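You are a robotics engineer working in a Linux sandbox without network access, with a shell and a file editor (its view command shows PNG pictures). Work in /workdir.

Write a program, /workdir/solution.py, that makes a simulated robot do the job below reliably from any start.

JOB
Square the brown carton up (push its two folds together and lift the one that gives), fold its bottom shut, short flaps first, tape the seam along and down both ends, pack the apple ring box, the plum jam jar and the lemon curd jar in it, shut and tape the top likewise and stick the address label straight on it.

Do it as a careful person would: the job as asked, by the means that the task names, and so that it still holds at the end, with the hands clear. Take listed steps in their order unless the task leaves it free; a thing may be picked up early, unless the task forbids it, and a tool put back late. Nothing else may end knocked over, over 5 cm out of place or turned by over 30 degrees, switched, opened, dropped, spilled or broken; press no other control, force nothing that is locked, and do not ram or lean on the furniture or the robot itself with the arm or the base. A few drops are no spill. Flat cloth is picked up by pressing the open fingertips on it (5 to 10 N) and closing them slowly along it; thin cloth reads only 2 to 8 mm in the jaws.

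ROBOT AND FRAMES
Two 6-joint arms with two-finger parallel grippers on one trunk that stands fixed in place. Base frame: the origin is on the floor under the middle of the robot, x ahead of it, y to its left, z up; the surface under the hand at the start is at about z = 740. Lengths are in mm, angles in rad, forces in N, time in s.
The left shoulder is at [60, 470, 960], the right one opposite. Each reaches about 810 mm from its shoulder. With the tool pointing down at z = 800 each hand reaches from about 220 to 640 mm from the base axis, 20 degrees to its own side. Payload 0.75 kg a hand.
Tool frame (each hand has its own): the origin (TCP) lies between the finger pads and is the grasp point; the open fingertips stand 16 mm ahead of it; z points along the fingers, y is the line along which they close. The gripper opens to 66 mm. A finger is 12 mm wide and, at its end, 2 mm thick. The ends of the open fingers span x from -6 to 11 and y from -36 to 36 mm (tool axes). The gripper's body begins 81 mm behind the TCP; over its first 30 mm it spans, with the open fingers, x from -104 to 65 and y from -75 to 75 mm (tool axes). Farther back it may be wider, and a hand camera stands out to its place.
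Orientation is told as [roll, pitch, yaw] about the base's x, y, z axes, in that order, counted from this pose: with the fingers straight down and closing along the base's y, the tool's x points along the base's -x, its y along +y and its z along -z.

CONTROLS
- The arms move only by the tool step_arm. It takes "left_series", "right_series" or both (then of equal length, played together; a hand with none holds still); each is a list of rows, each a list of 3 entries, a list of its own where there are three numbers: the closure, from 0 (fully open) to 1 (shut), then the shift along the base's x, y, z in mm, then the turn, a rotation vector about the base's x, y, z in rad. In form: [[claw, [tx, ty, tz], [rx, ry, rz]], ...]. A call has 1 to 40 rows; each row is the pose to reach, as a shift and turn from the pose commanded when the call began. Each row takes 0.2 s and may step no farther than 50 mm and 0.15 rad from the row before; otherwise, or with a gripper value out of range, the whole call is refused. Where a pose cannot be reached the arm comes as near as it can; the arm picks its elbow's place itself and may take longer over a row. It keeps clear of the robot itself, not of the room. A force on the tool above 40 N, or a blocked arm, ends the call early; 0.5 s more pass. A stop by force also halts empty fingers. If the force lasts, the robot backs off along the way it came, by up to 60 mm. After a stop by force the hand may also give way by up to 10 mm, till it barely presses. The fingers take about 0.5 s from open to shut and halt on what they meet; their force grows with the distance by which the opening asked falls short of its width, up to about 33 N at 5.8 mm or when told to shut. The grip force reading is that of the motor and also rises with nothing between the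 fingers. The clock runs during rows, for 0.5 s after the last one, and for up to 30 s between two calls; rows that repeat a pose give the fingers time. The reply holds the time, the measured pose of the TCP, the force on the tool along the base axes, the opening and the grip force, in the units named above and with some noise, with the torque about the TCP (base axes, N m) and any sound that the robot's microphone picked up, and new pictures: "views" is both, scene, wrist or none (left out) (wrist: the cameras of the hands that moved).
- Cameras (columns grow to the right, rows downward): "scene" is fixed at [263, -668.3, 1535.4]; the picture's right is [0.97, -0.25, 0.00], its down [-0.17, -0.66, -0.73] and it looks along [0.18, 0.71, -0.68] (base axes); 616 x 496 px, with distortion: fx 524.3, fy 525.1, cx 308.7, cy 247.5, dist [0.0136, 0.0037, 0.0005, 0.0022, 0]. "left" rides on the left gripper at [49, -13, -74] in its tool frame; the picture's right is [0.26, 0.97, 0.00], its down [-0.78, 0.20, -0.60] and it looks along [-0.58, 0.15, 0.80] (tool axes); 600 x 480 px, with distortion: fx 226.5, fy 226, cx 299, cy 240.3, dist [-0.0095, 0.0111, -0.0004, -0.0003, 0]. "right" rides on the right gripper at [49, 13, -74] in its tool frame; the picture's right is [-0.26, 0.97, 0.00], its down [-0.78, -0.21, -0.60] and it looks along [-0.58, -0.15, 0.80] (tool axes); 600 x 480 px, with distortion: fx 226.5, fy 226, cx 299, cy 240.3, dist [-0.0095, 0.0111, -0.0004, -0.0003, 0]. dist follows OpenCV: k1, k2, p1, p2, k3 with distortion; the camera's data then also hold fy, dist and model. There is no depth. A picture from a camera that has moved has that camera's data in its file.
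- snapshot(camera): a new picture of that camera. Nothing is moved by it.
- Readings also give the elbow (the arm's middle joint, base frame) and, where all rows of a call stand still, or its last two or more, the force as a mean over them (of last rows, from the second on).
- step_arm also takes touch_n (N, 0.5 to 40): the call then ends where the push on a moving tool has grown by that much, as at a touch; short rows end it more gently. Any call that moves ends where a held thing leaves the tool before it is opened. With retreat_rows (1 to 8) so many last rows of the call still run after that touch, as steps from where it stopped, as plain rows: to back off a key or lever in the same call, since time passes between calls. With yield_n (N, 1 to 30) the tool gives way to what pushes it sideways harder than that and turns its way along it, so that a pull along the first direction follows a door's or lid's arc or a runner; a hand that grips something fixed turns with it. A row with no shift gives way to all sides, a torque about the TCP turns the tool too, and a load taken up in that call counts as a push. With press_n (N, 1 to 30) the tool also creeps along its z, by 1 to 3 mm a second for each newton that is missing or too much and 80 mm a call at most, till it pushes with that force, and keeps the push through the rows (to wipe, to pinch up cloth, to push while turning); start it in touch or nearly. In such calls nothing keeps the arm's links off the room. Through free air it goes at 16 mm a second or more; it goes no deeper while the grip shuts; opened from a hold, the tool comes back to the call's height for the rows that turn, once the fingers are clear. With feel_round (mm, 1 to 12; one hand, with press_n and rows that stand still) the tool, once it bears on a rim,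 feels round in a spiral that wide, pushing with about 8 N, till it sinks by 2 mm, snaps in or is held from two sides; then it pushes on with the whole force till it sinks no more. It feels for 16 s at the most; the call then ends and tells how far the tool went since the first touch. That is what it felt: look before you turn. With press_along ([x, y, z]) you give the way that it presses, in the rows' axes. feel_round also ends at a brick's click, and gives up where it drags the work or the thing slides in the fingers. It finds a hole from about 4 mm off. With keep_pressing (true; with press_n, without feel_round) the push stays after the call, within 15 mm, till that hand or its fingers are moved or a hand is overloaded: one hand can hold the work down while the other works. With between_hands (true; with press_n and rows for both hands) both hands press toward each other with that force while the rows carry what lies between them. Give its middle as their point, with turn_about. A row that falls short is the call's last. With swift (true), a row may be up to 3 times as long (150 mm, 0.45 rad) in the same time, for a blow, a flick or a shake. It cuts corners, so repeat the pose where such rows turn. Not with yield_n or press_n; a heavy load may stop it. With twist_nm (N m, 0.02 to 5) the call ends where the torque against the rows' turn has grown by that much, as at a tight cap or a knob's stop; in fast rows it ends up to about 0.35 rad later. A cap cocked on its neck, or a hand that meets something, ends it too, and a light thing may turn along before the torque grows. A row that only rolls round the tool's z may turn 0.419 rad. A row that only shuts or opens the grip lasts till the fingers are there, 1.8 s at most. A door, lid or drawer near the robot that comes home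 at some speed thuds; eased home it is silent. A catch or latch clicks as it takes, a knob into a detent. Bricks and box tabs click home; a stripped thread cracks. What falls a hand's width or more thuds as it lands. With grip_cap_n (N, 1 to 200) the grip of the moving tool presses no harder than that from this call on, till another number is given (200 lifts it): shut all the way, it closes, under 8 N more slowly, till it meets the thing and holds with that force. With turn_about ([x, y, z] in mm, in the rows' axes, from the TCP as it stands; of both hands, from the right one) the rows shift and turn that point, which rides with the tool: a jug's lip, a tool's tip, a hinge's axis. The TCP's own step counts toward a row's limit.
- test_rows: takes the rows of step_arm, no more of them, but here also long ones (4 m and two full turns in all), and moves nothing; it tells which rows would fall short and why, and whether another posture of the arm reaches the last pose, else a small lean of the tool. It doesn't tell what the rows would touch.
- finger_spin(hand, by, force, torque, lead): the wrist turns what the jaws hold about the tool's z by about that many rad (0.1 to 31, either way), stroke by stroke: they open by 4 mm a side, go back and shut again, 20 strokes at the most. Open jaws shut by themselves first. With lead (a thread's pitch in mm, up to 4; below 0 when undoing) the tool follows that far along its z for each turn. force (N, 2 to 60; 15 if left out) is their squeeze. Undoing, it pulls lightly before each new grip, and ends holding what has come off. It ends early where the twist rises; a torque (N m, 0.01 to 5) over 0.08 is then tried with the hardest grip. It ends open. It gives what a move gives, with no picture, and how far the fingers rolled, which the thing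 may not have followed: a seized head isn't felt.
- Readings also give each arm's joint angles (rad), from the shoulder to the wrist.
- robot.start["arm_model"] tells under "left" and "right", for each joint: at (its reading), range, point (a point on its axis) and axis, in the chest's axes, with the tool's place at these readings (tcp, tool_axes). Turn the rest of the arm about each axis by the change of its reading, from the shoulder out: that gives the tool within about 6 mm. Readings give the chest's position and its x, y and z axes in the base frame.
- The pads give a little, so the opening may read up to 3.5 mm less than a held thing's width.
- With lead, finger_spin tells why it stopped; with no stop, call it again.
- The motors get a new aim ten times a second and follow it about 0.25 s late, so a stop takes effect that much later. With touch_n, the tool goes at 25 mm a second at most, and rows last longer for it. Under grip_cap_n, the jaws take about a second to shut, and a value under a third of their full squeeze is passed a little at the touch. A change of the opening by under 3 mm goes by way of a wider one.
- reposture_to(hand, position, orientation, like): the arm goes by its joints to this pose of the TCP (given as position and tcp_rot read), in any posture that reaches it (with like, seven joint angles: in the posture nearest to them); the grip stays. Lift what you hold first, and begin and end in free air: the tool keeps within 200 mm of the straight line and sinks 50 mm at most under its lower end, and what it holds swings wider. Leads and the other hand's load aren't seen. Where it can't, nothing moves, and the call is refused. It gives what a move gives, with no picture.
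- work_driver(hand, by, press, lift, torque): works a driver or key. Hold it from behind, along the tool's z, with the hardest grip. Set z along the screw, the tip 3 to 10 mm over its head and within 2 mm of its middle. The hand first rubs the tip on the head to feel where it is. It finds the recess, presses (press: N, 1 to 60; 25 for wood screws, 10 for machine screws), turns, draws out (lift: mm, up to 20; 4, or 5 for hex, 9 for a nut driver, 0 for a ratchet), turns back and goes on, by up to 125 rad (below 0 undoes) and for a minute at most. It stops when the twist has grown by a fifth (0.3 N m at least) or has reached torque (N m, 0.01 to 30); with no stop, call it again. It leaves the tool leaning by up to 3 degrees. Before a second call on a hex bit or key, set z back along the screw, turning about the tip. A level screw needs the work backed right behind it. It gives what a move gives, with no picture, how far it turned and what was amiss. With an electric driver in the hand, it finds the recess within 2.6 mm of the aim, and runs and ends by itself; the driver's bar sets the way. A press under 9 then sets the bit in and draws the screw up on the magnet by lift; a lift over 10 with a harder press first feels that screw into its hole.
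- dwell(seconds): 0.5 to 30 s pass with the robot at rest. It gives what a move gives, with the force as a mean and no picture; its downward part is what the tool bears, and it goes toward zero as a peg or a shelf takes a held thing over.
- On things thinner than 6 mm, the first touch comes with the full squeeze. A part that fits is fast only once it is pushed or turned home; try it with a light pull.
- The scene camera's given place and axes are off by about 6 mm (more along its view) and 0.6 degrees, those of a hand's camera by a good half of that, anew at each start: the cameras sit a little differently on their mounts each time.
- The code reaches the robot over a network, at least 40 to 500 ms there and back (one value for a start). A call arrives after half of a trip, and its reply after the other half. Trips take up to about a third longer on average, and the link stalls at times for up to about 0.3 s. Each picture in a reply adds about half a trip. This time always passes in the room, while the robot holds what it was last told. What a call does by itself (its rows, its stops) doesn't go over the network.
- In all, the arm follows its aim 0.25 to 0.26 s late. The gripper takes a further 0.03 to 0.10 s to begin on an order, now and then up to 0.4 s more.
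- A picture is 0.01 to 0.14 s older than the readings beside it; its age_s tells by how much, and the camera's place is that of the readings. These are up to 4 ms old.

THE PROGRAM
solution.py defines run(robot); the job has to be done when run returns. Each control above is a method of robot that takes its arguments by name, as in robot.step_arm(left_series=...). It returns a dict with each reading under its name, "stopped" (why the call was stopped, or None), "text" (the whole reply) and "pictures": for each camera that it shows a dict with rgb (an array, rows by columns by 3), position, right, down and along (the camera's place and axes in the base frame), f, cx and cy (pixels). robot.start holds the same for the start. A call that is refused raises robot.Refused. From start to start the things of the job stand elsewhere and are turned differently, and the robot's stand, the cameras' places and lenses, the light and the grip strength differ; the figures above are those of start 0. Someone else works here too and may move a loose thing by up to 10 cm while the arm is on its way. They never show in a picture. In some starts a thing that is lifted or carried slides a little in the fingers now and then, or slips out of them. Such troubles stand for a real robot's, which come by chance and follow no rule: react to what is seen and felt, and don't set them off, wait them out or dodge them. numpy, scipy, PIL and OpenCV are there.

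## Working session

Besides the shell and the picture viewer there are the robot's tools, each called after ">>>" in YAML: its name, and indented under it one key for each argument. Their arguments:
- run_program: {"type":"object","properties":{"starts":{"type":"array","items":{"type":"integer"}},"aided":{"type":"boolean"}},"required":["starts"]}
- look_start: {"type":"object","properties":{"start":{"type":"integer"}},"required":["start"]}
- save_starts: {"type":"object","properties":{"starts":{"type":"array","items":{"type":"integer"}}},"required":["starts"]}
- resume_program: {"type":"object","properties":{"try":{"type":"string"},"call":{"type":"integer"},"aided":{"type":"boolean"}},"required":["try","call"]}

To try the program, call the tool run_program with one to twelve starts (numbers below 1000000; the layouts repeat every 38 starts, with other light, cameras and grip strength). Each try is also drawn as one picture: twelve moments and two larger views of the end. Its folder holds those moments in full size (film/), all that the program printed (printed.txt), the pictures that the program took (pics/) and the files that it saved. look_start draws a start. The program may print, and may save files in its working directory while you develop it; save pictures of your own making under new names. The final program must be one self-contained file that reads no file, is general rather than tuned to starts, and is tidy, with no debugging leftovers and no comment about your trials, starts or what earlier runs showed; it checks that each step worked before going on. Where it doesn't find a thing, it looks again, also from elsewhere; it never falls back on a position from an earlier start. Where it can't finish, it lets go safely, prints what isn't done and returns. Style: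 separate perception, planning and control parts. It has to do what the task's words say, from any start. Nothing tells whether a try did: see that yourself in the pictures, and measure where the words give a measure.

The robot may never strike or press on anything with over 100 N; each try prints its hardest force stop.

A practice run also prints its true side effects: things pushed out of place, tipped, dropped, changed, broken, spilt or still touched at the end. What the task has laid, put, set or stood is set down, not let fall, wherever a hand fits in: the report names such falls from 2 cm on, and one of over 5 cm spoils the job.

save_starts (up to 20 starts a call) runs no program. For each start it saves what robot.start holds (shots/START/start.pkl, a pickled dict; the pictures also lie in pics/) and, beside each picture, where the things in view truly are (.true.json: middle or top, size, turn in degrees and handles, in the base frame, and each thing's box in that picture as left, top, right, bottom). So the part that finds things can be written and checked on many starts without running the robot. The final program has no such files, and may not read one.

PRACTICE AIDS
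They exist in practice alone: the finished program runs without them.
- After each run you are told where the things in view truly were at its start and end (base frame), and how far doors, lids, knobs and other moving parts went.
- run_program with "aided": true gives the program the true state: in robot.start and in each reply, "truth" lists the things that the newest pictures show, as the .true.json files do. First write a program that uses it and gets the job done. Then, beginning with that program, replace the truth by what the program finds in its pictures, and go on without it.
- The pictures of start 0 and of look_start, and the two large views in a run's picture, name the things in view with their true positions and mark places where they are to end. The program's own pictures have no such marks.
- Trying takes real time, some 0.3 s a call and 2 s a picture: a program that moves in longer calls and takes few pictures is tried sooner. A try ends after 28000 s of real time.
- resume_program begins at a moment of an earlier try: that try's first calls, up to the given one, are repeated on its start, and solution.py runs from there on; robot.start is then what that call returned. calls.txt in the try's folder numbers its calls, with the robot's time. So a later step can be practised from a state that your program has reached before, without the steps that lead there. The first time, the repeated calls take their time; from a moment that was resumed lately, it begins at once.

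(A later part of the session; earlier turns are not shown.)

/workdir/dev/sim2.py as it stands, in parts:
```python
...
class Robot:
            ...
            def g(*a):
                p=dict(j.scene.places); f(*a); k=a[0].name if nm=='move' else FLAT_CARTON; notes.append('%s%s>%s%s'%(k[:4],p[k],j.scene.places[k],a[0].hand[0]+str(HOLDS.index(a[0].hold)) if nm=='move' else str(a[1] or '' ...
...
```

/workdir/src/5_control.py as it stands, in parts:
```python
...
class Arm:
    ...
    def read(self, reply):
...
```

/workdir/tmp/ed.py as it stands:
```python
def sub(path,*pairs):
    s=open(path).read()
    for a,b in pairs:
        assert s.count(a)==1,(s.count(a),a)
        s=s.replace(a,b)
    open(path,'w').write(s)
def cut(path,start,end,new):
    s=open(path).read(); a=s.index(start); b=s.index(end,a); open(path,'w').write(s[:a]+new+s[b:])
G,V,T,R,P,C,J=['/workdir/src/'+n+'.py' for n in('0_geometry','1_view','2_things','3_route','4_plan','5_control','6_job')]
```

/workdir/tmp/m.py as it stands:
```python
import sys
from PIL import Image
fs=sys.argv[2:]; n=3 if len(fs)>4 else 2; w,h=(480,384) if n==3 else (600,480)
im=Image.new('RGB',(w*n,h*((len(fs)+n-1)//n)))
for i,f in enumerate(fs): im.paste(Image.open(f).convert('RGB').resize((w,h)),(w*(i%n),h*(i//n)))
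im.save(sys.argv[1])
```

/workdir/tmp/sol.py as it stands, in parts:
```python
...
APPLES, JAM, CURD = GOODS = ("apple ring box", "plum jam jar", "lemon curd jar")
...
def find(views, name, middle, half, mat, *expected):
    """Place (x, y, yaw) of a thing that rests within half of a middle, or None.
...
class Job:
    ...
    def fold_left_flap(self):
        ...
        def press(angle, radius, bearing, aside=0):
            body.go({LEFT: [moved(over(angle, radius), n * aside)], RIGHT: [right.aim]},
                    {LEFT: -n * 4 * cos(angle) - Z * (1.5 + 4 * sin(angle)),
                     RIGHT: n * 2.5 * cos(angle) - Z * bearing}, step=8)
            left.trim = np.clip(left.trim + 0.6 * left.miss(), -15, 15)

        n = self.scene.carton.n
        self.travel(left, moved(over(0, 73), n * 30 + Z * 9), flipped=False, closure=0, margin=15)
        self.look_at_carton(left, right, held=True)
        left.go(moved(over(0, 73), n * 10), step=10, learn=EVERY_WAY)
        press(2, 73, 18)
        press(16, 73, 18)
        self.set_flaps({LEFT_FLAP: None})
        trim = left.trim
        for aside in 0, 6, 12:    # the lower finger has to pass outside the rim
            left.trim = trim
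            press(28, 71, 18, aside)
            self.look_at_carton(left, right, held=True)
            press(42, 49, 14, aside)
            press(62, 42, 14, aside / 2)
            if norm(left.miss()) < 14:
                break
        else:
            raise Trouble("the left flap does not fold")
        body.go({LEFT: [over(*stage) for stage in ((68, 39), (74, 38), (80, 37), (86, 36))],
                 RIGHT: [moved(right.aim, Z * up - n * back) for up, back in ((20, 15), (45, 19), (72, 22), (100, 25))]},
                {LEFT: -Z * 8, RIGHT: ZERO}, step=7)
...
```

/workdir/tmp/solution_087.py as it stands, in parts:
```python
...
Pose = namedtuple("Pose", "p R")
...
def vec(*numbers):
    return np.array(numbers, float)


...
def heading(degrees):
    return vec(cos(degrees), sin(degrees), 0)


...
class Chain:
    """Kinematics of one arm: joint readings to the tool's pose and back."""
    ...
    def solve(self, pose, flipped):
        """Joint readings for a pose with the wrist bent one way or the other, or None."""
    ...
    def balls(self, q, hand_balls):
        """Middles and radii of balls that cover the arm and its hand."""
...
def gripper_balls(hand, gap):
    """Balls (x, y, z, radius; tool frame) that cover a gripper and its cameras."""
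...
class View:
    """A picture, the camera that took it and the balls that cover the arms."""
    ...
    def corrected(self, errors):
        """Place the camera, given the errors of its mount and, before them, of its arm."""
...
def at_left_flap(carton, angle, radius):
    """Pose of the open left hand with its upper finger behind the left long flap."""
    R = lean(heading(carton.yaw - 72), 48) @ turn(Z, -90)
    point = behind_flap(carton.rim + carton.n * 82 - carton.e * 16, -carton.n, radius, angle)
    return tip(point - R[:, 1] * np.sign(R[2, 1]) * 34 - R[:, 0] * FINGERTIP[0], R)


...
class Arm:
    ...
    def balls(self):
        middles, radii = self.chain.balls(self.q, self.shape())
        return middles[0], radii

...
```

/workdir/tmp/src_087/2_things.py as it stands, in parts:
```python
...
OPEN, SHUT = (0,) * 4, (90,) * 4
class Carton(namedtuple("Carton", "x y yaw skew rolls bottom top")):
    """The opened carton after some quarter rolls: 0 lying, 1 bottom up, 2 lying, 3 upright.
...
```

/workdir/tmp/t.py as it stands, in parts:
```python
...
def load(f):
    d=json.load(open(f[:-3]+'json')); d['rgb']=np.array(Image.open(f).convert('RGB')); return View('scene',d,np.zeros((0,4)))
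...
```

View /workdir/tmp/a.png

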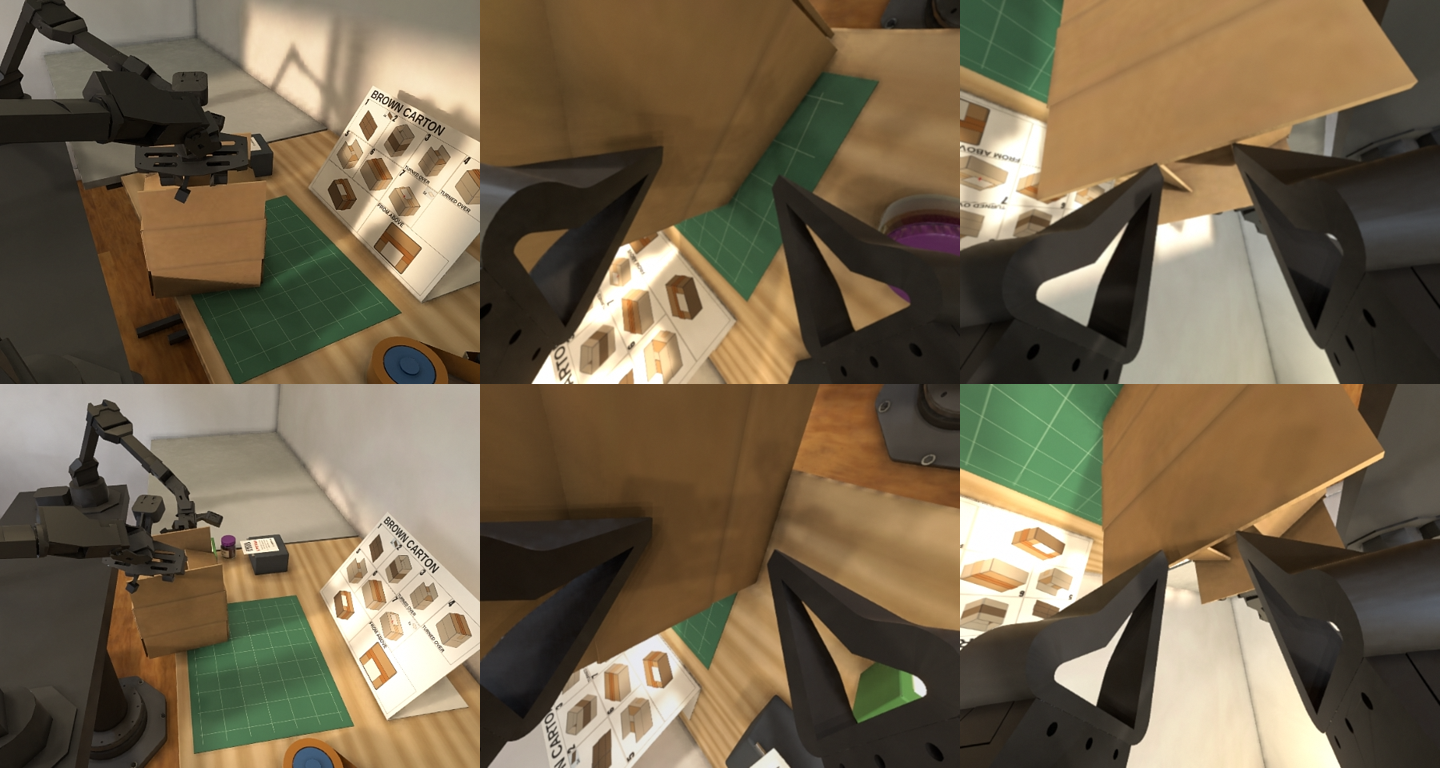

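View /workdir/tmp/b.png

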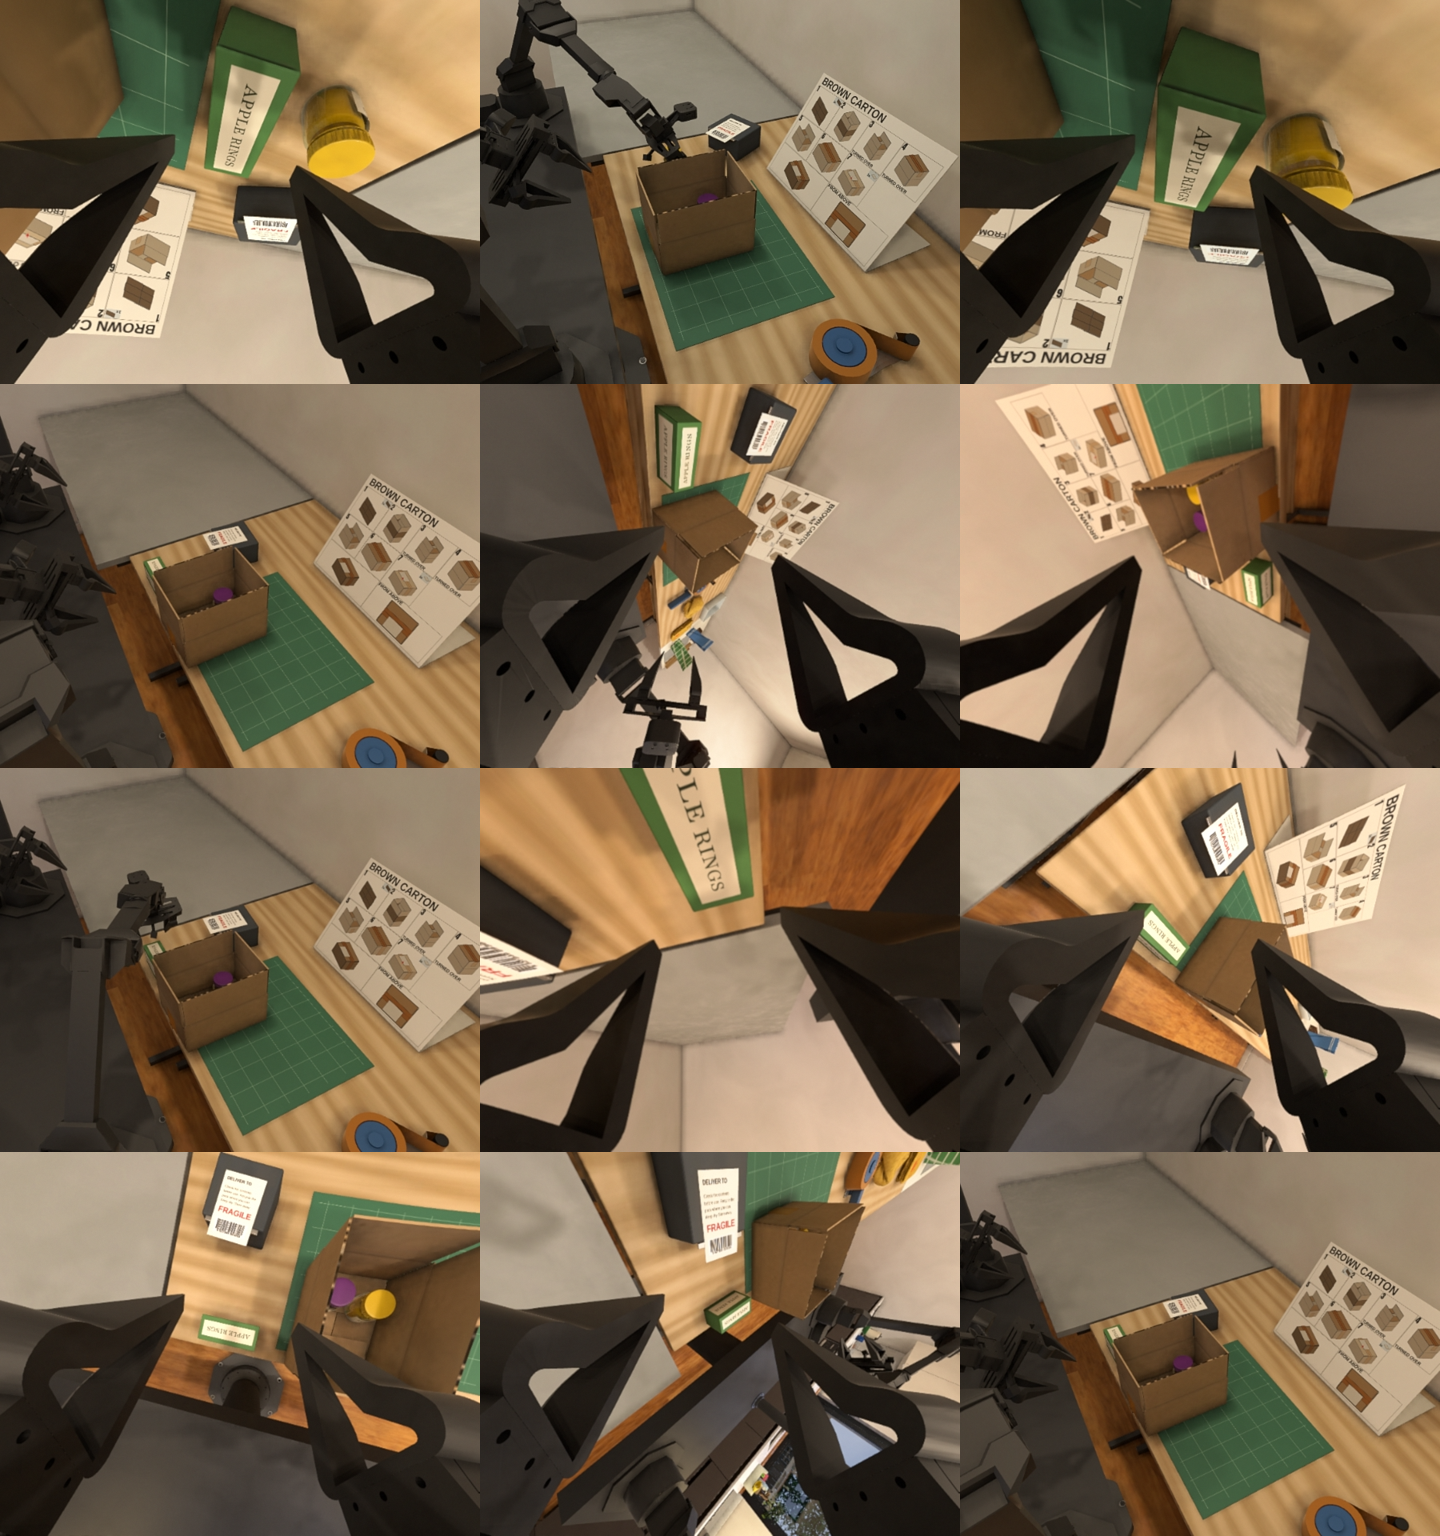

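```bash
cd /workdir && python3 tmp/m.py tmp/a.png $(ls runs/087_start206/pics/*.png | tail -9 | head -6) $(ls runs/087_start213/pics/*.png | tail -9| head -6); sed -n 69,164p src/6_job.py; grep -n "^def find(" -A45 src/2_things.py | cut -d- -f2-; sed -n 1,69p src/3_route.py; sed -n 1,200p dev/sim2.py | cut -c1-220 | grep -n "argv\|true.json\|shots"; (N=1 timeout 60 python3 dev/sim2.py 17 | W=400 sh tmp/fs2.sh) 2>&1 | tail -5
```

```text
    def survey(self):
        """Calibrate the arms and cameras on the mat, and find the things round it."""
        first = self.pictures()
        mat = rough_mat(first)
        if mat is None:
            mat = rough_mat(self.pictures(self.left, self.right))
        require(mat is not None, "the mat is not in view")
        self.scene, views = Scene(mat), []
        unknown = [slab(0, 1000, -1200, 600, 830), slab(mat[0] + 200, 1000, mat[1] - 300, mat[1] + 300, 1005)]
        self.rest(self.right)
        for count in (6, 4):
            for arm in self.left, self.right:
                views += self.tour(arm, level(self.scene.mat, MAT), count, unknown)
                views += self.tour(arm, level(self.scene.mat - Y * 340 * arm.chain.sign, 780), 1, unknown)
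                self.rest(arm)
            views += self.pictures(self.left, self.right)
            errors, self.scene.mat, marks = calibrate(views + first, rough_mat(views + first))
            good = [view.name for view, found in zip(views, marks) if found > 60]
            if min(good.count(hand) for hand in HANDS) >= 5:
                break
        else:
            raise Trouble("the cameras could not be calibrated")
        self.body.calibrate(errors)
        for name in (FLAT_CARTON, GUN, LABEL, *GOODS):
            self.search(name, views)

    def find_anywhere(self, name, views, spare=0):
        middle, half = self.scene.region(name)
        return find(views, name, middle, half + spare, self.scene.mat)

    def search(self, name, views):
        """Find a thing anywhere on its part of the table, looking from more sides if need be."""
        place = self.find_anywhere(name, views)
        arm = self.right if name in (FLAT_CARTON, GUN) else self.left
        for count in 3, 5:
            if place is None:
                if not self.body.other(arm).push.any():
                    self.rest(self.body.other(arm))
                views = list(self.tour(arm, level(self.scene.region(name)[0], 780), count))
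                self.rest(arm)
                place = self.find_anywhere(name, views + self.pictures(), 100)
        require(place is not None, f"the {name} is not to be seen")
        self.scene.places[name] = place

    def find_near(self, name, views, half=25):
        place = self.scene.places[name]
        return find(views, name, level(place, 0), half, self.scene.mat, place)

    def look_again(self, name, *arms):
        """Find a thing anew from where the hands are; tells how far it is from where it was."""
        before, views = self.scene.places[name], self.pictures(*arms)
        place = self.find_near(name, views)
        if place is None:
            self.search(name, views)
            return np.inf
        self.scene.places[name] = place
        return gone(name, before, place)

    def shows_elsewhere(self, name, views, half=110):
        """Whether a thing is seen at another place, which is then noted; a hidden thing keeps its place."""
        place = self.find_near(name, views)
        if place is None:
            place = self.find_near(name, views, half)
        if place is None or gone(name, self.scene.places[name], place) < 12:
            return False
        self.scene.places[name] = place
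        return True

    def look_round(self):
        """Draw both hands back and see whether the things still are where they were."""
        self.rest(self.right)
        self.rest(self.left)
        views = self.pictures(self.left, self.right)
        for name in list(self.scene.places):
            self.shows_elsewhere(name, views)

    def look_at_carton(self, *arms, free=(), held=False):
        """Find the opened carton anew and tell how far it went; free hands may be moved for that.

        A carton that a hand holds cannot have gone far, so it keeps its place if it is hard to see.
        """
        before, views, best = self.scene.carton, self.pictures(*arms), (0, None)
        for span, arm in [(24, None), (45 if held else 120, None)] + [(120, arm) for arm in free]:
            if arm:
                views = list(self.tour(arm, before.middle, 2))
                self.rest(arm)
                views += self.pictures()
            carton, found = find_carton(views, before, span)
            best = max(best, (found.share * (found.count > 40), carton), key=lambda option: option[0])
            if best[0] > (0.5 if span < 40 else 0.46):
                break
        if best[0] > 0.41:
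            self.scene.carton = best[1]
        else:
            require(held, "the carton is not to be seen as it should be")
        return norm(np.subtract(self.scene.carton[:3], before[:3]))
179:def find(views, name, middle, half, mat, *expected):
    """Place (x, y, yaw) of a thing that rests within half of a middle, or None.

    Colours tell roughly where it is; of the fits from there and from an expected place, the best counts.
    """
    def model(x):
        return placed(kind.lines, level(x, 0), turn(Z, x[2])), ()

    kind = KINDS[name]
    layers, seen, points = from_above(views, kind.top, middle, half + max(kind.size) / 2, 3 + half // 150)
    patches = kind.patches
    if name == FLAT_CARTON:
        on_mat = (np.abs(points - mat)[..., :2] < MAT_HALF - 8).all(axis=2)
        layers["cover"] = seen * (on_mat * (1 - layers["green"]) - layers["green"])
        patches = [("cover", 1, 0, 0, 370, 254)]
    x, score = best_match(layers, patches, kind.yaws, points)
    if score < 0.45:
        return None
    starts = [x, *expected]
    if name == GUN:    # seen from aside, its handle's flank looks like the handle's top
        starts += [x + level((turn(Z, x[2]) - turn(Z, x[2] + by)) @ vec(34, 10, 0), by) for by in (-16, 16)]
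    starts = [slide(views, *model(start), start, 12, 5 * (len(kind.yaws) > 1)) for start in starts]
    found = max((fit(views, model, start, vec(10, 10, 5)) for start in starts), key=lambda f: f.count * f.share)
    return found.x if found.share > 0.4 and found.count > 20 else None


NEAR_FLAP, FAR_FLAP, LEFT_FLAP, RIGHT_FLAP = range(4)
OPEN, SHUT = (0,) * 4, (90,) * 4


class Carton(namedtuple("Carton", "x y yaw skew rolls bottom top")):
    """The opened carton after some quarter rolls: 0 lying, 1 bottom up, 2 lying, 3 upright.

    For each end it holds the angles by which the four flaps are folded in (None: not known).
    """

    LONG, SHORT, FLAP = 107.0, 81.5, 80.0    # from the middle to the walls; a flap's length

    @property
    def e(self):
        return heading(self.yaw)

    @property
    def n(self):
        return heading(self.yaw + 90)



# =============================================================================
# Planning: routes
# =============================================================================

REACH = vec(500, 450, 350, 200, 200, 110)    # mm of hand travel for a rad of each joint
STRAIGHT_WRIST = 0.22                        # nearer to a straight wrist, poses are shunned
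PLATFORM = slab(-300, 195, -600, 600, 835)


class Space:
    """Clearance of one arm's postures from boxes and from the other arm."""

    def __init__(self, chain, hand_balls, boxes, other=None):
        self.chain, self.hand_balls, self.boxes, self.other = chain, hand_balls, boxes, other

    def among(self, boxes):
        """The same arm among other boxes, with the other arm out of the way."""
        return Space(self.chain, self.hand_balls, boxes)

    def clearance(self, postures):
        middles, radii = self.chain.balls(postures, self.hand_balls)
        foot = box(level(self.chain.shoulder, 900), (170, 170, 210))
        clear = np.minimum((distances(middles[:, 7:], foot) - radii[7:]).min(axis=1),
                           (2.8 - np.atleast_2d(postures)[:, 2]) * 200)
        for thing in [PLATFORM] + self.boxes:
            clear = np.minimum(clear, (distances(middles, thing) - radii).min(axis=1))
        if self.other is not None:
            apart = np.linalg.norm(middles[:, :, None] - self.other[0], axis=3)
            clear = np.minimum(clear, (apart - radii[:, None] - self.other[1] - 10).min(axis=(1, 2)))
        return clear

    def allows(self, poses, margin, flipped=False):
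        """Whether the arm can follow straight lines through poses with that much to spare."""
        postures = trace(self.chain, poses, flipped)
        return postures is not None and self.clearance(postures).min() >= margin

    def route(self, start, end, margin, seed=0):
        """Postures to pass; the margin tapers off toward ends that have less."""
        at_ends = np.minimum(self.clearance(np.array([start, end])) - 1, margin)

        def free(a, b):
            line = np.linspace(a, b, 2 + int(length([a, b]) / 12))
            needed = [c + 0.12 * np.linalg.norm((line - q) * REACH, axis=1)
                      for c, q in zip(at_ends, (start, end))]
            return (self.clearance(line) >= np.minimum(margin, np.minimum(*needed))).all()

        if free(start, end):
            return [end]
        random = np.random.default_rng(seed)
        for spread in (50, 100, 160, 240, 300):
            shares = random.choice([0, 0, 0.25, 0.5, 0.75, 1, 1], (160, 1))
            vias = start + (end - start) * shares + random.normal(size=(160, 6)) * spread / REACH
            vias = [q for q, c in zip(vias, self.clearance(vias))
                    if c > margin and self.chain.room(q) > 0.15 and abs(q[4]) > STRAIGHT_WRIST
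                    and (q[4] * start[4] > 0 or q[4] * end[4] > 0)]
            ways = [[start, a, b, end] for a, b in itertools.product(
                [q for q in vias if free(start, q)], [q for q in vias if free(q, end)])]
            for way in sorted(ways, key=length)[:120]:
                if np.count_nonzero(np.diff(np.sign([q[4] for q in way]))) < 2 and free(*way[1:3]):
                    return way[2:] if way[1] is way[2] else way[1:]
        raise Unreachable("no free route")


def length(postures):
    return sum(norm((a - b) * REACH) for a, b in zip(postures, postures[1:]))


20:    T,m=W[n]; r=Robot(); r.jumps=0; r.start=pickle.load(open(f'/workdir/shots/{n}/start.pkl','rb')); j=Job(r); b=j.body; clock=[0,0]; low={}; notes=[]; rng=np.random.default_rng(jit)
76:for n in list(map(int,sys.argv[1:])) or range(38): dry(n,int(os.environ.get('J',0)))
low True low True low True low True low True 17 ok t=1178 c27 r-plat:-4@travel appl[443 53 8]>[295 150 -90]l0 plum[303 -45 -4]>[495 78 0]l0 flat[498 -248 -79]>[400 -190 -79] appl[295 150 -90]>[315 66 -90]l0 lemo[423 138 17]>[315 54 0]l0 plum[495 78 0]>[315 54 0]l0
```

View /workdir/tmp/a.png

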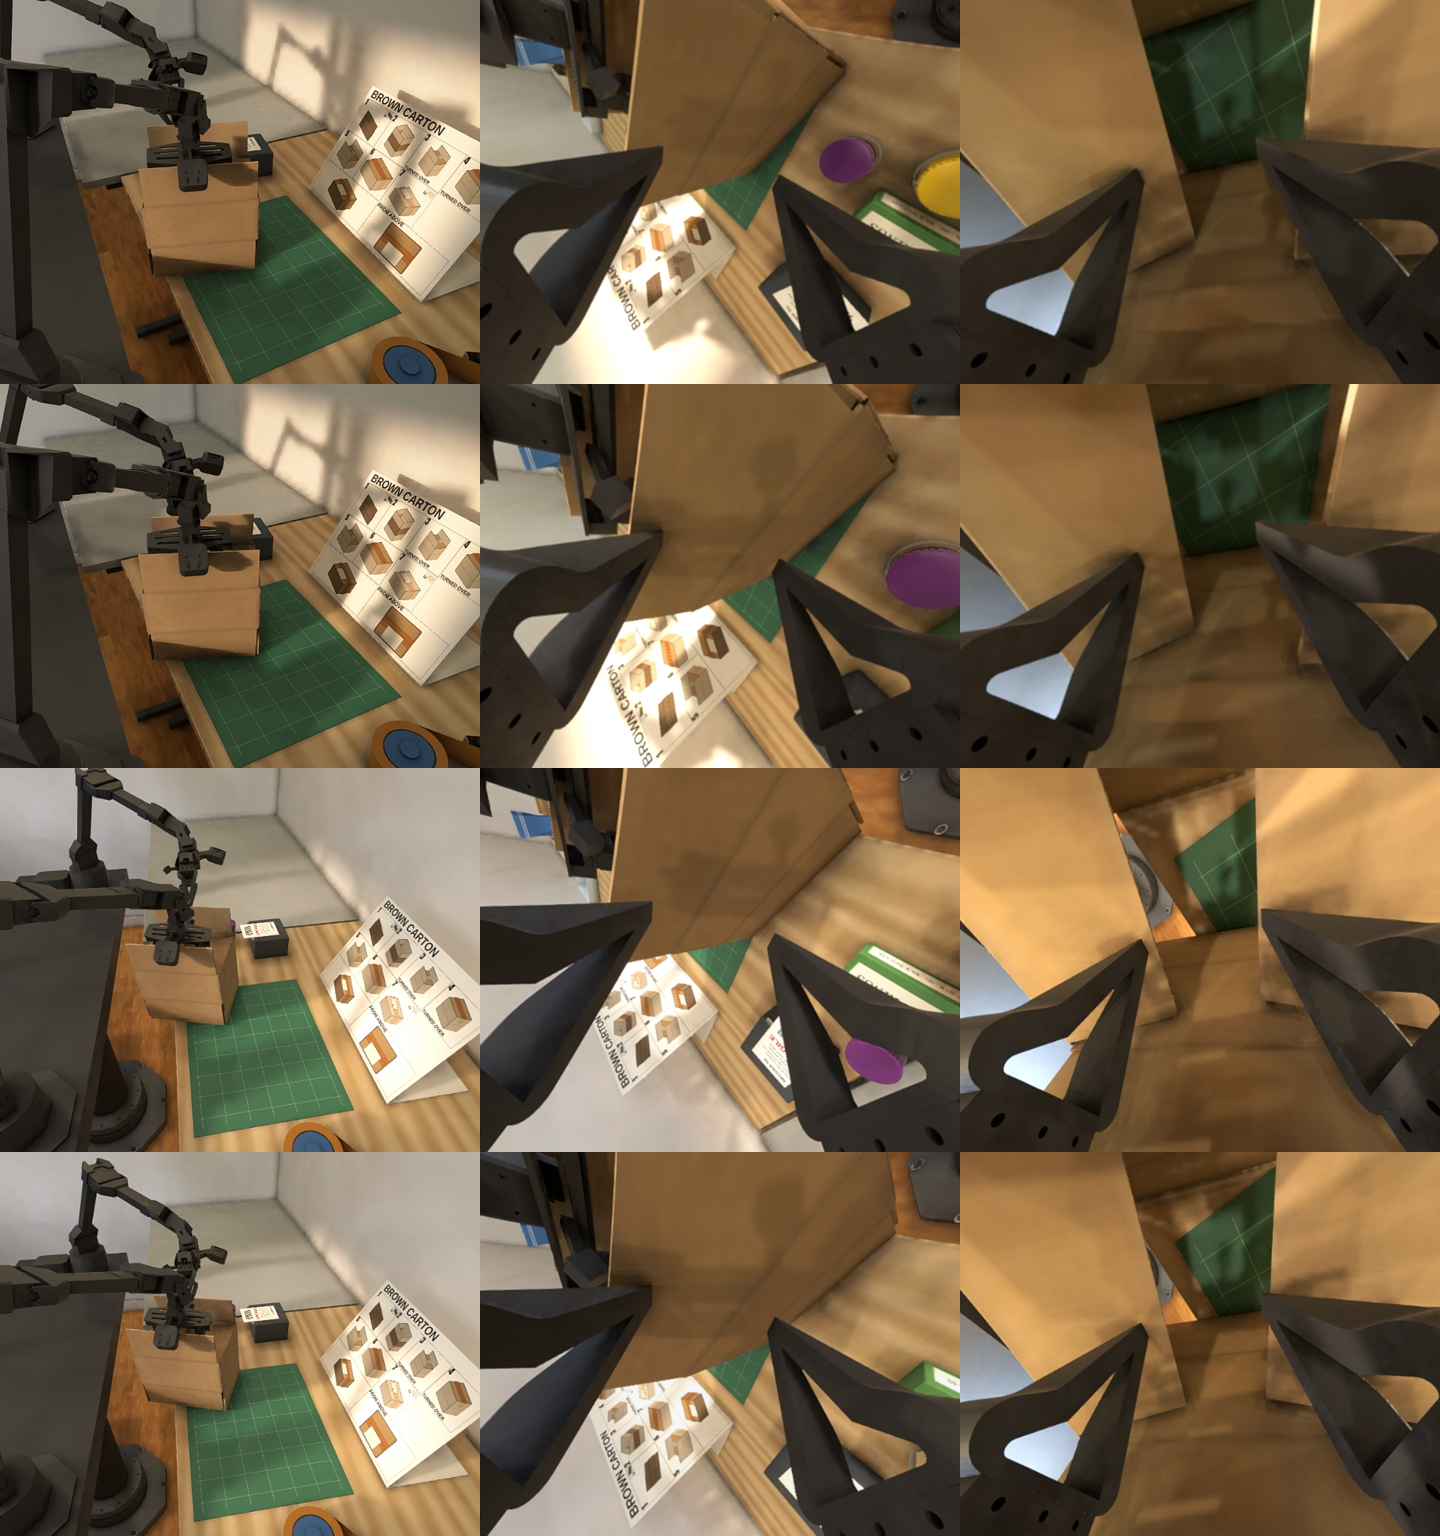

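```bash
cd /workdir && grep -h -A1 "fold_left" runs/0[4-8]*/log.txt | grep -A1 "fold_left_:" | grep -B1 "^ *T " | sed 's/  */ /g' | grep -v '^--' | paste - - | cut -c1-190 | tail -16; grep -n "^def find_carton" -A42 src/2_things.py | cut -d- -f2-
cat > tmp/q2.py <<'EOF'
import json,glob,runpy,sys,numpy as np
G=runpy.run_path('/workdir/tmp/solution_087.py'); globals().update(G); np.set_printoptions(precision=1,suppress=True,linewidth=150)
from types import SimpleNamespace as NS
from PIL import Image
def view(f):
    h=f.split('_')[-1][:-5]; d=json.load(open(f)); d['rgb']=np.array(Image.open(f[:-4]+'png').convert('RGB'))
    if h=='scene': return View(h,d,np.zeros((0,4))).corrected(np.zeros(6))
    s=1 if h=='right' else -1; C=np.array([d['right'],d['down'],d['along']]).T
    M=np.array([[-0.26*s,0.97,0],[-0.78,-0.205*s,-0.6],[-0.58,-0.15*s,0.8]]).T
    R=Rotation.from_matrix(C@np.linalg.inv(M)).as_matrix(); t=Pose(np.array(d['position'])-R@vec(49,13*s,-74),R); ch=Chain(h); q=ch.solve(t,False)
    m,r=ch.balls(q,gripper_balls(h,66))
    return View(h,d,np.column_stack([m[0],r]),NS(read_pose=t,q=q)).corrected(np.zeros(15))
if len(sys.argv)>1:
  ims=[]
  for run in sys.argv[1:]:
    fs=sorted(glob.glob(f'runs/{run}/pics/*_left.json')); R0=at_left_flap(Carton(390,-125,-18,0,1,OPEN,OPEN),0,70).R
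    al=R0@vec(-.58,.15,.8); fs=[f for f in fs if np.dot(json.load(open(f))['along'],al)>.985 and np.dot(json.load(open(f))['down'],R0@vec(-.78,.2,-.6))>.98][:2]
    for f in fs:
        v=view(f); p,R=v.tool; t=p+R@vec(2.5,34*np.sign(R[2,1]),16); print(run,f[-13:],t,'n',round(t@heading(72),1))
    ims.append(fs[1][:-4]+'png')
  import os; os.system('python3 tmp/m.py tmp/a.png '+' '.join(ims))
EOF
python3 tmp/q2.py 087_start{206,213,204,208,209,210,211} 085_start{197,199}
```

```text
 #153 fold_left_:1959 l[396 -2 961] m[1 0 -2] F[-3 3 1] g66 r[369 -144 899] m[8 1 13] F[0 0 5] g66	 T [378 -120 871 -20 90] lb=106 rb=105 lw=89 
 #155 fold_left_:1964 l[387 -19 956] m[6 5 4] F[-3 6 3] g66 r[369 -144 898] m[8 1 13] F[-1 -3 4] g65	 T [377 -120 871 -20 90] fb=8 lb=107 rb=105 lw=89 
 #157 fold_left_:1964 l[389 -27 955] m[-1 -1 2] F[-4 8 1] g66 r[369 -145 898] m[8 2 14] F[-0 -3 5] g65	 T [378 -126 871 -20 90] fb=11 lb=106 rb=106 bt=3 lw=88 
 #159 fold_left_:1964 l[384 -42 951] m[-1 -2 -2] F[-4 8 4] g66 r[369 -145 898] m[8 2 14] F[-1 -1 4] g65	 T [376 -128 871 -20 90] fb=23 lb=107 rb=106 bt=5 lw=88 
 #164 fold_left_:1964 l[377 -63 939] m[-1 -2 -2] F[-4 10 6] g66 r[369 -146 898] m[8 2 14] F[-0 -3 5] g65	 T [376 -131 870 -20 90] fb=44 lb=107 rb=106 bt=7 lw=88 
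 #166 fold_left_:1964 l[380 -71 932] m[-7 -1 -7] F[-2 8 9] g66 r[370 -146 897] m[7 3 14] F[0 -2 2] g65	 T [375 -138 870 -20 90] fb=48 lb=106 rb=106 bt=10 ft=-4 lw=88 
 #168 fold_left_:1968 l[379 -74 903] m[-7 -2 -2] F[1 2 12] g66 r[366 -165 1012] m[3 -2 -0] F[1 0 -3] g66	 T [374 -142 871 -20 90] fb=81 lb=90 rb=89 bt=4 ft=-4 lw=88 
 #170 fold_left_:1972 l[378 -73 895] m[-7 -4 2] F[-1 2 13] g66 r[367 -166 1013] m[3 -1 -1] F[1 1 -3] g66	 T [374 -141 871 -20 90] fb=90 lb=90 rb=90 bt=4 ft=-3 lw=88 
291:def find_carton(views, carton, span):
    """The carton near where it is thought to be, and how well it fits the pictures."""
    def model(x):
        return Carton(*x, *carton[4:]).model()

    def from_skew(skew):
        x = np.r_[carton[:3], skew]
        for reach in (span, span / 4) if span > 40 else (span,):
            x = slide(views, *model(x), x, reach, 3 + reach / 4)
        return fit(views, model, x, vec(10, 10, 5, 6), (5, 4, 2.5, 1.5))

    found = from_skew(carton.skew)
    if carton.rolls == 0 and found.share < 0.55:
        found = max([found] + [from_skew(skew) for skew in (2, 13, 20)], key=lambda option: option.share)
    return Carton(*found.x, *carton[4:]), found


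def seam_is_taped(views, carton):
    """False if several stretches of the upper seam are seen to look just like the card beside them."""
    def colours(view, points):
        return np.median(shades(np.stack([sample(view.rgb[..., k].astype(float), view.project(points))
                                          for k in range(3)], axis=-1)), axis=1)

    stretches = carton.rim + Z * 2 + np.arange(-90, 91, 15)[:, None, None] * carton.e
    on, beside = (stretches + np.array(aside)[:, None] * carton.n for aside in ((-12, -6, 6, 12), (-46, -38, 38, 46)))
    contrast = np.full(len(stretches), np.nan)
    for view in views:
        seen = view.sees(on).all(axis=1) & view.sees(beside).all(axis=1)
        contrast[seen] = np.fmax(contrast, np.linalg.norm(colours(view, on) - colours(view, beside), axis=1))[seen]
    return np.sum(contrast < 0.11) < 4


def label_lies_at(views, place):
    """Whether all views that show a place on the feeder show it pale."""
    points = placed(rectangle(-40, 40, -22, 22, KINDS[LABEL].top), level(place, 0), turn(Z, place[2]))[:, :3]
    shares = [sample(tints(view)["pale"], view.project(points[view.sees(points)])).mean()
              for view in views if view.sees(points).mean() > 0.3]
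    return min(shares, default=0) > 0.4


def gun_outline(eye):
    """The edges of the gun's tape roll and handle that show from a point behind them; gun frame."""
    def arc(z, angles):
087_start206 210_left.json [ 409.2   -1.3 1004.4] n 125.2
087_start206 217_left.json [412.7 -68.4 988.7] n 62.5
087_start213 294_left.json [ 418.2   -6.1 1001.4] n 123.5
087_start213 301_left.json [406.9 -63.5 985.2] n 65.3
087_start204 189_left.json [387.   -6.4 987.7] n 113.5
087_start204 196_left.json [364.6 -67.2 970.1] n 48.8
087_start208 207_left.json [ 413.7   -2.3 1009. ] n 125.6
087_start208 214_left.json [397.5 -66.7 993.8] n 59.4
087_start209 188_left.json [394.5 -15.5 991.6] n 107.2
087_start209 195_left.json [372.1 -76.6 975.5] n 42.1
087_start210 223_left.json [ 407.4    0.6 1007.8] n 126.4
087_start210 230_left.json [374.7 -54.8 991.9] n 63.6
087_start211 199_left.json [ 414.5   -5.2 1008.7] n 123.1
087_start211 206_left.json [392.7 -63.2 993.3] n 61.3
085_start197 256_left.json [ 403.    -6.5 1007. ] n 118.3
085_start197 263_left.json [379.1 -74.4 986.5] n 46.3
085_start199 166_left.json [ 404.   -11.6 1002.8] n 113.8
085_start199 173_left.json [379.7 -74.7 985.6] n 46.3
```

View /workdir/tmp/a.png

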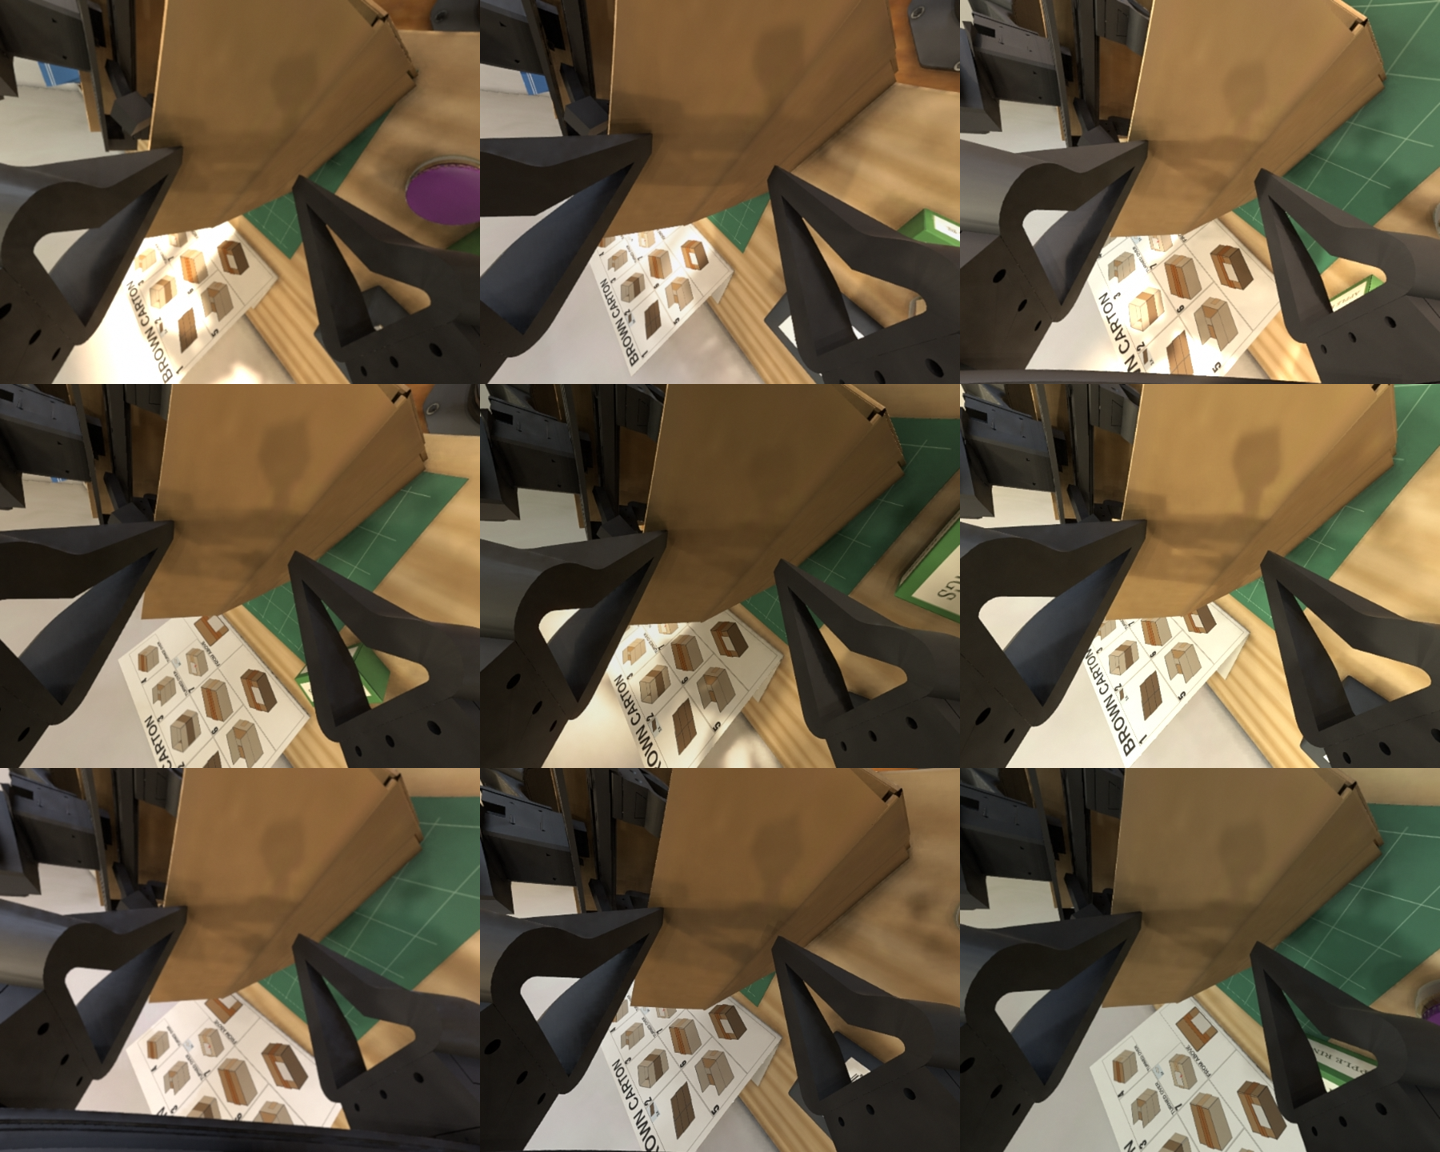

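```bash
cd /workdir/tmp && python3 - <<'EOF'
from ed import *
sub(J,('''        press(2, 73, 18)
        press(16, 73, 18)
''','''        for angle in 2, 16, 28, 37:    # a fresh crease gives only to a push near the flap's edge
            press(angle, 73, 18)
'''),('press(28, 71, 18, aside)','press(30, 71, 18, aside)'),('press(42, 49, 14, aside)','press(44, 50, 14, aside)'))
EOF
cd ..; sed -n 1,76p dev/sim2.py | cut -c1-260
cat > tmp/q3.py <<'EOF'
exec(open('tmp/q2.py').read())
fs=sorted(glob.glob('runs/087_start205/pics/*.json'))[-6:-4]; print(fs); vs=[view(f) for f in fs]
_bm=best_match; _fit=fit; g=find.__globals__
def bm(*a): o=_bm(*a); print('  match',o); return o
def ft(*a): o=_fit(*a); print('  fit',o); return o
g['best_match']=bm; g['fit']=ft
for sub in vs,vs[1:]:
    print(find(sub,APPLES,vec(335,66,0),25,vec(470,-180,0),vec(335,66,90)))
for dz in -10,-20:
    vs[1].p=vs[1].p+Z*-10; print(dz,find(vs[1:],APPLES,vec(335,66,0),40,vec(470,-180,0),vec(335,66,90)))
EOF
python3 tmp/q3.py
```

```text
"""offline kinematic dry run of the whole job over layouts: python3 dev/sim.py [layouts] ; V=1 verbose"""
import sys,os,traceback; sys.path.insert(0,'/workdir/tmp')
import sol as S, pickle, numpy as np, time
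from sol import *
np.set_printoptions(precision=0,suppress=True,linewidth=200)
W=pickle.load(open('/workdir/data/layouts.pkl','rb')); VERB=int(os.environ.get('V',0))
class Robot:
    class Refused(Exception): pass
    def reposture_to(s,**k): s.jumps+=1; raise s.Refused()
def where():
    return '/'.join('%s:%d'%(f.name,f.lineno) for f in traceback.extract_stack() if f.filename.endswith('sol.py') and f.lineno>JOB0)[-60:]
JOB0=[i for i,l in enumerate(open('/workdir/tmp/sol.py')) if l.startswith('class Job')][0]
BEND={}
LW=S.low_way
def lw(*a):
    r=LW(*a); print("low",r is not None,end=" "); return r
S.low_way=lw
def dry(n,jit=0):
    BEND.clear()
    T,m=W[n]; r=Robot(); r.jumps=0; r.start=pickle.load(open(f'/workdir/shots/{n}/start.pkl','rb')); j=Job(r); b=j.body; clock=[0,0]; low={}; notes=[]; rng=np.random.default_rng(jit)
    def send(rows):
        k=len(next(iter(rows.values()))); clock[0]+=.2*k+.8; Q={h:np.array([x.goal for x in rows[h]]) if h in rows else np.tile(a.goal,(k,1)) for h,a in b.arms.items()}
        B={h:a.chain.balls(Q[h],a.shape(rows[h][-1].closure if h in rows else None)) for h,a in b.arms.items()}
        d=(np.linalg.norm(B[LEFT][0][:,:,None]-B[RIGHT][0][:,None],axis=3)-B[LEFT][1][:,None]-B[RIGHT][1]).min(); D={'arms':d}
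        for h in rows:
            a=b.arms[h]; P,rad=B[h]; keep=np.r_[np.ones(10,bool),a.shape()[:,2]<-20] ; keep[28:]=False
            D[h[0]+'-plat']=Space(a.chain,a.shape(),[]).clearance(Q[h]).min()-8
            if j.scene:
                D[h[0]+'-leaf']=(distances(P,j.scene.furniture[2])-rad).min()
                D[h[0]+'-table']=(distances(P,j.scene.furniture[0])-rad)[:,keep].min()
                for nm,pl in j.scene.places.items():
                    if nm!=FLAT_CARTON and not(nm==GUN and (j.in_hand or 'gun' in where())) and not(nm in GOODS and ('transfer' in where() or 'reach_for' in where())) and not (nm==LABEL and 'label' in where()): D[h[0]+'-'+nm[:5]]=min((distances(P,x)-rad).min()
                c=j.scene.carton
                if c and c.rolls and 'fold' not in where() and 'put_in' not in where(): D[h[0]+'-cart']=(distances(P,c.solid)-rad)[:,keep].min()
            bend=np.degrees(Q[h][:,2].min())-11.3; w=where().split('/'); kk=h[0]+':'+(w[-2] if 'travel' in w[-1] else w[-1]).split(':')[0]; BEND[kk]=min(BEND.get(kk,999),bend)
            if 'travel' not in where(): D[h[0]+'-room']=min(min(a.chain.room(q),abs(q[4])-.17) for q in Q[h])*100-1
            a.command,a.closure,a.goal,a.way,a.push=rows[h][-1]; a.q=a.goal; a.gap=66*(1-a.closure)
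            if a.closure==1 and (('transfer' in where() or 'reach_for' in where()) or len(a.held)): a.gap=48 if j.in_hand is None else 22
        if 'roll_along' in where() or 'roll_to' in where(): b.sounds.append('rip')
        if VERB>1: print(where(),{k:round(v) for k,v in D.items() if v<20},*[np.degrees(Q[h][-1]) for h in rows])
        for k,v in D.items():
            if v<3 and v<low.get(k,(99,))[0]: low[k]=(v,where().split('/')[-1])
    b.send=send
    def req(c,t):
        if 'no free' in t or 'reach' in t or 'cannot' in t or 'no room' in t: REQ(c,t)
    S.require=req
    lf=j.lift_fold
    def survey():
        R_=np.random.default_rng(n+100*jit)
        j.scene=sc=Scene(level(T.get('mat',m),0))
        for nm in GOODS+(LABEL,): sc.places[nm]=vec(*T[nm]['centre'][:2],wrapped(T[nm]['yaw']+90*(nm==LABEL),180))
        g=T.get('blue tape gun',dict(centre=[m[0]+R_.uniform(0,75),m[1]-R_.uniform(305,350)],yaw=R_.uniform(-5,23))); sc.places[GUN]=vec(*g['centre'][:2],g['yaw'])
        c=T.get('brown carton',dict(centre=[m[0]-10,m[1]+70,0],yaw=-100)); sc.places[FLAT_CARTON]=vec(*(vec(*c['centre'])+heading(c['yaw'])*80)[:2],c['yaw'])
        j.rest(j.right); j.rest(j.left)
    j.survey=survey
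    def look(*a,**k): clock[1]+=2; return 0
    def lookc(*a,**k):
        clock[1]+=3; c=j.scene.carton
        if jit and 'centre' in where() and 'reach' not in where() and norm(c[:3]-j.scene.spot(c.rolls))<1: d=rng.uniform(-1,1,3)*(16,16,5); j.scene.carton=c._replace(x=c.x+d[0],y=c.y+d[1],yaw=c.yaw+d[2])
        return 0
    S.seam_is_taped=lambda *a:True; j.pictures=lambda *a:[]; j.look_again=look; j.look_at_carton=lookc; j.look_at_gun=lambda:True; j.find_near=lambda *a:None; j.search=lambda *a:None; b.snapshot=lambda n:None; S.find=lambda *a:vec(0,0,-30)
    for nm in('move','slide_flat_carton'):
        def wrap(f,nm=nm):
            def g(*a):
                p=dict(j.scene.places); f(*a); k=a[0].name if nm=='move' else FLAT_CARTON; notes.append('%s%s>%s%s'%(k[:4],p[k],j.scene.places[k],a[0].hand[0]+str(HOLDS.index(a[0].hold)) if nm=='move' else str(a[1] or '')))
            return g
        setattr(j,nm,wrap(getattr(j,nm)))
    t0=time.time(); res='ok'
    for what,step in j.steps():
        if VERB: print('==',what,int(clock[0]))
        try: step()
        except Trouble as e: res='FAIL %s: %s @%s'%(what,e,'/'.join('%s:%d'%(f.name,f.lineno) for f in traceback.extract_tb(e.__traceback__) if f.lineno>JOB0)); break
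    if os.environ.get('B'): return print(n,res,' '.join('%s=%d'%kv for kv in BEND.items() if kv[1]<32),flush=True)
    print(n,res,'t=%d pics=%d jumps=%d cpu=%d'%(*clock,r.jumps,time.time()-t0),' '.join('%s:%d@%s'%(k,*v) for k,v in low.items()),*(notes if os.environ.get('N') else ()),flush=True)
REQ=S.require
for n in list(map(int,sys.argv[1:])) or range(38): dry(n,int(os.environ.get('J',0)))
['runs/087_start205/pics/792_scene.json', 'runs/087_start205/pics/793_right.json']
  match (array([336.5,  76.5, -90. ]), np.float64(0.4674320418530079))
  fit Fit(x=array([336.9,  75.5, -93.1]), share=np.float64(0.3855421686746988), count=64)
  fit Fit(x=array([334.4,  75.2,  90.1]), share=np.float64(0.5301204819277109), count=88)
[334.4  75.2  90.1]
  match (array([336.5,  76.5, -90. ]), np.float64(0.49580212851685135))
  fit Fit(x=array([337.4,  75.4, -92.4]), share=np.float64(0.6176470588235294), count=42)
  fit Fit(x=array([337.4,  75.4,  87.6]), share=np.float64(0.6176470588235294), count=42)
[337.4  75.4 -92.4]
  match (array([336.5,  67.5, -90. ]), np.float64(0.40968497133241755))
-10 None
  match (array([333.5,  58.5, -90. ]), np.float64(0.2754916219362906))
-20 None
```

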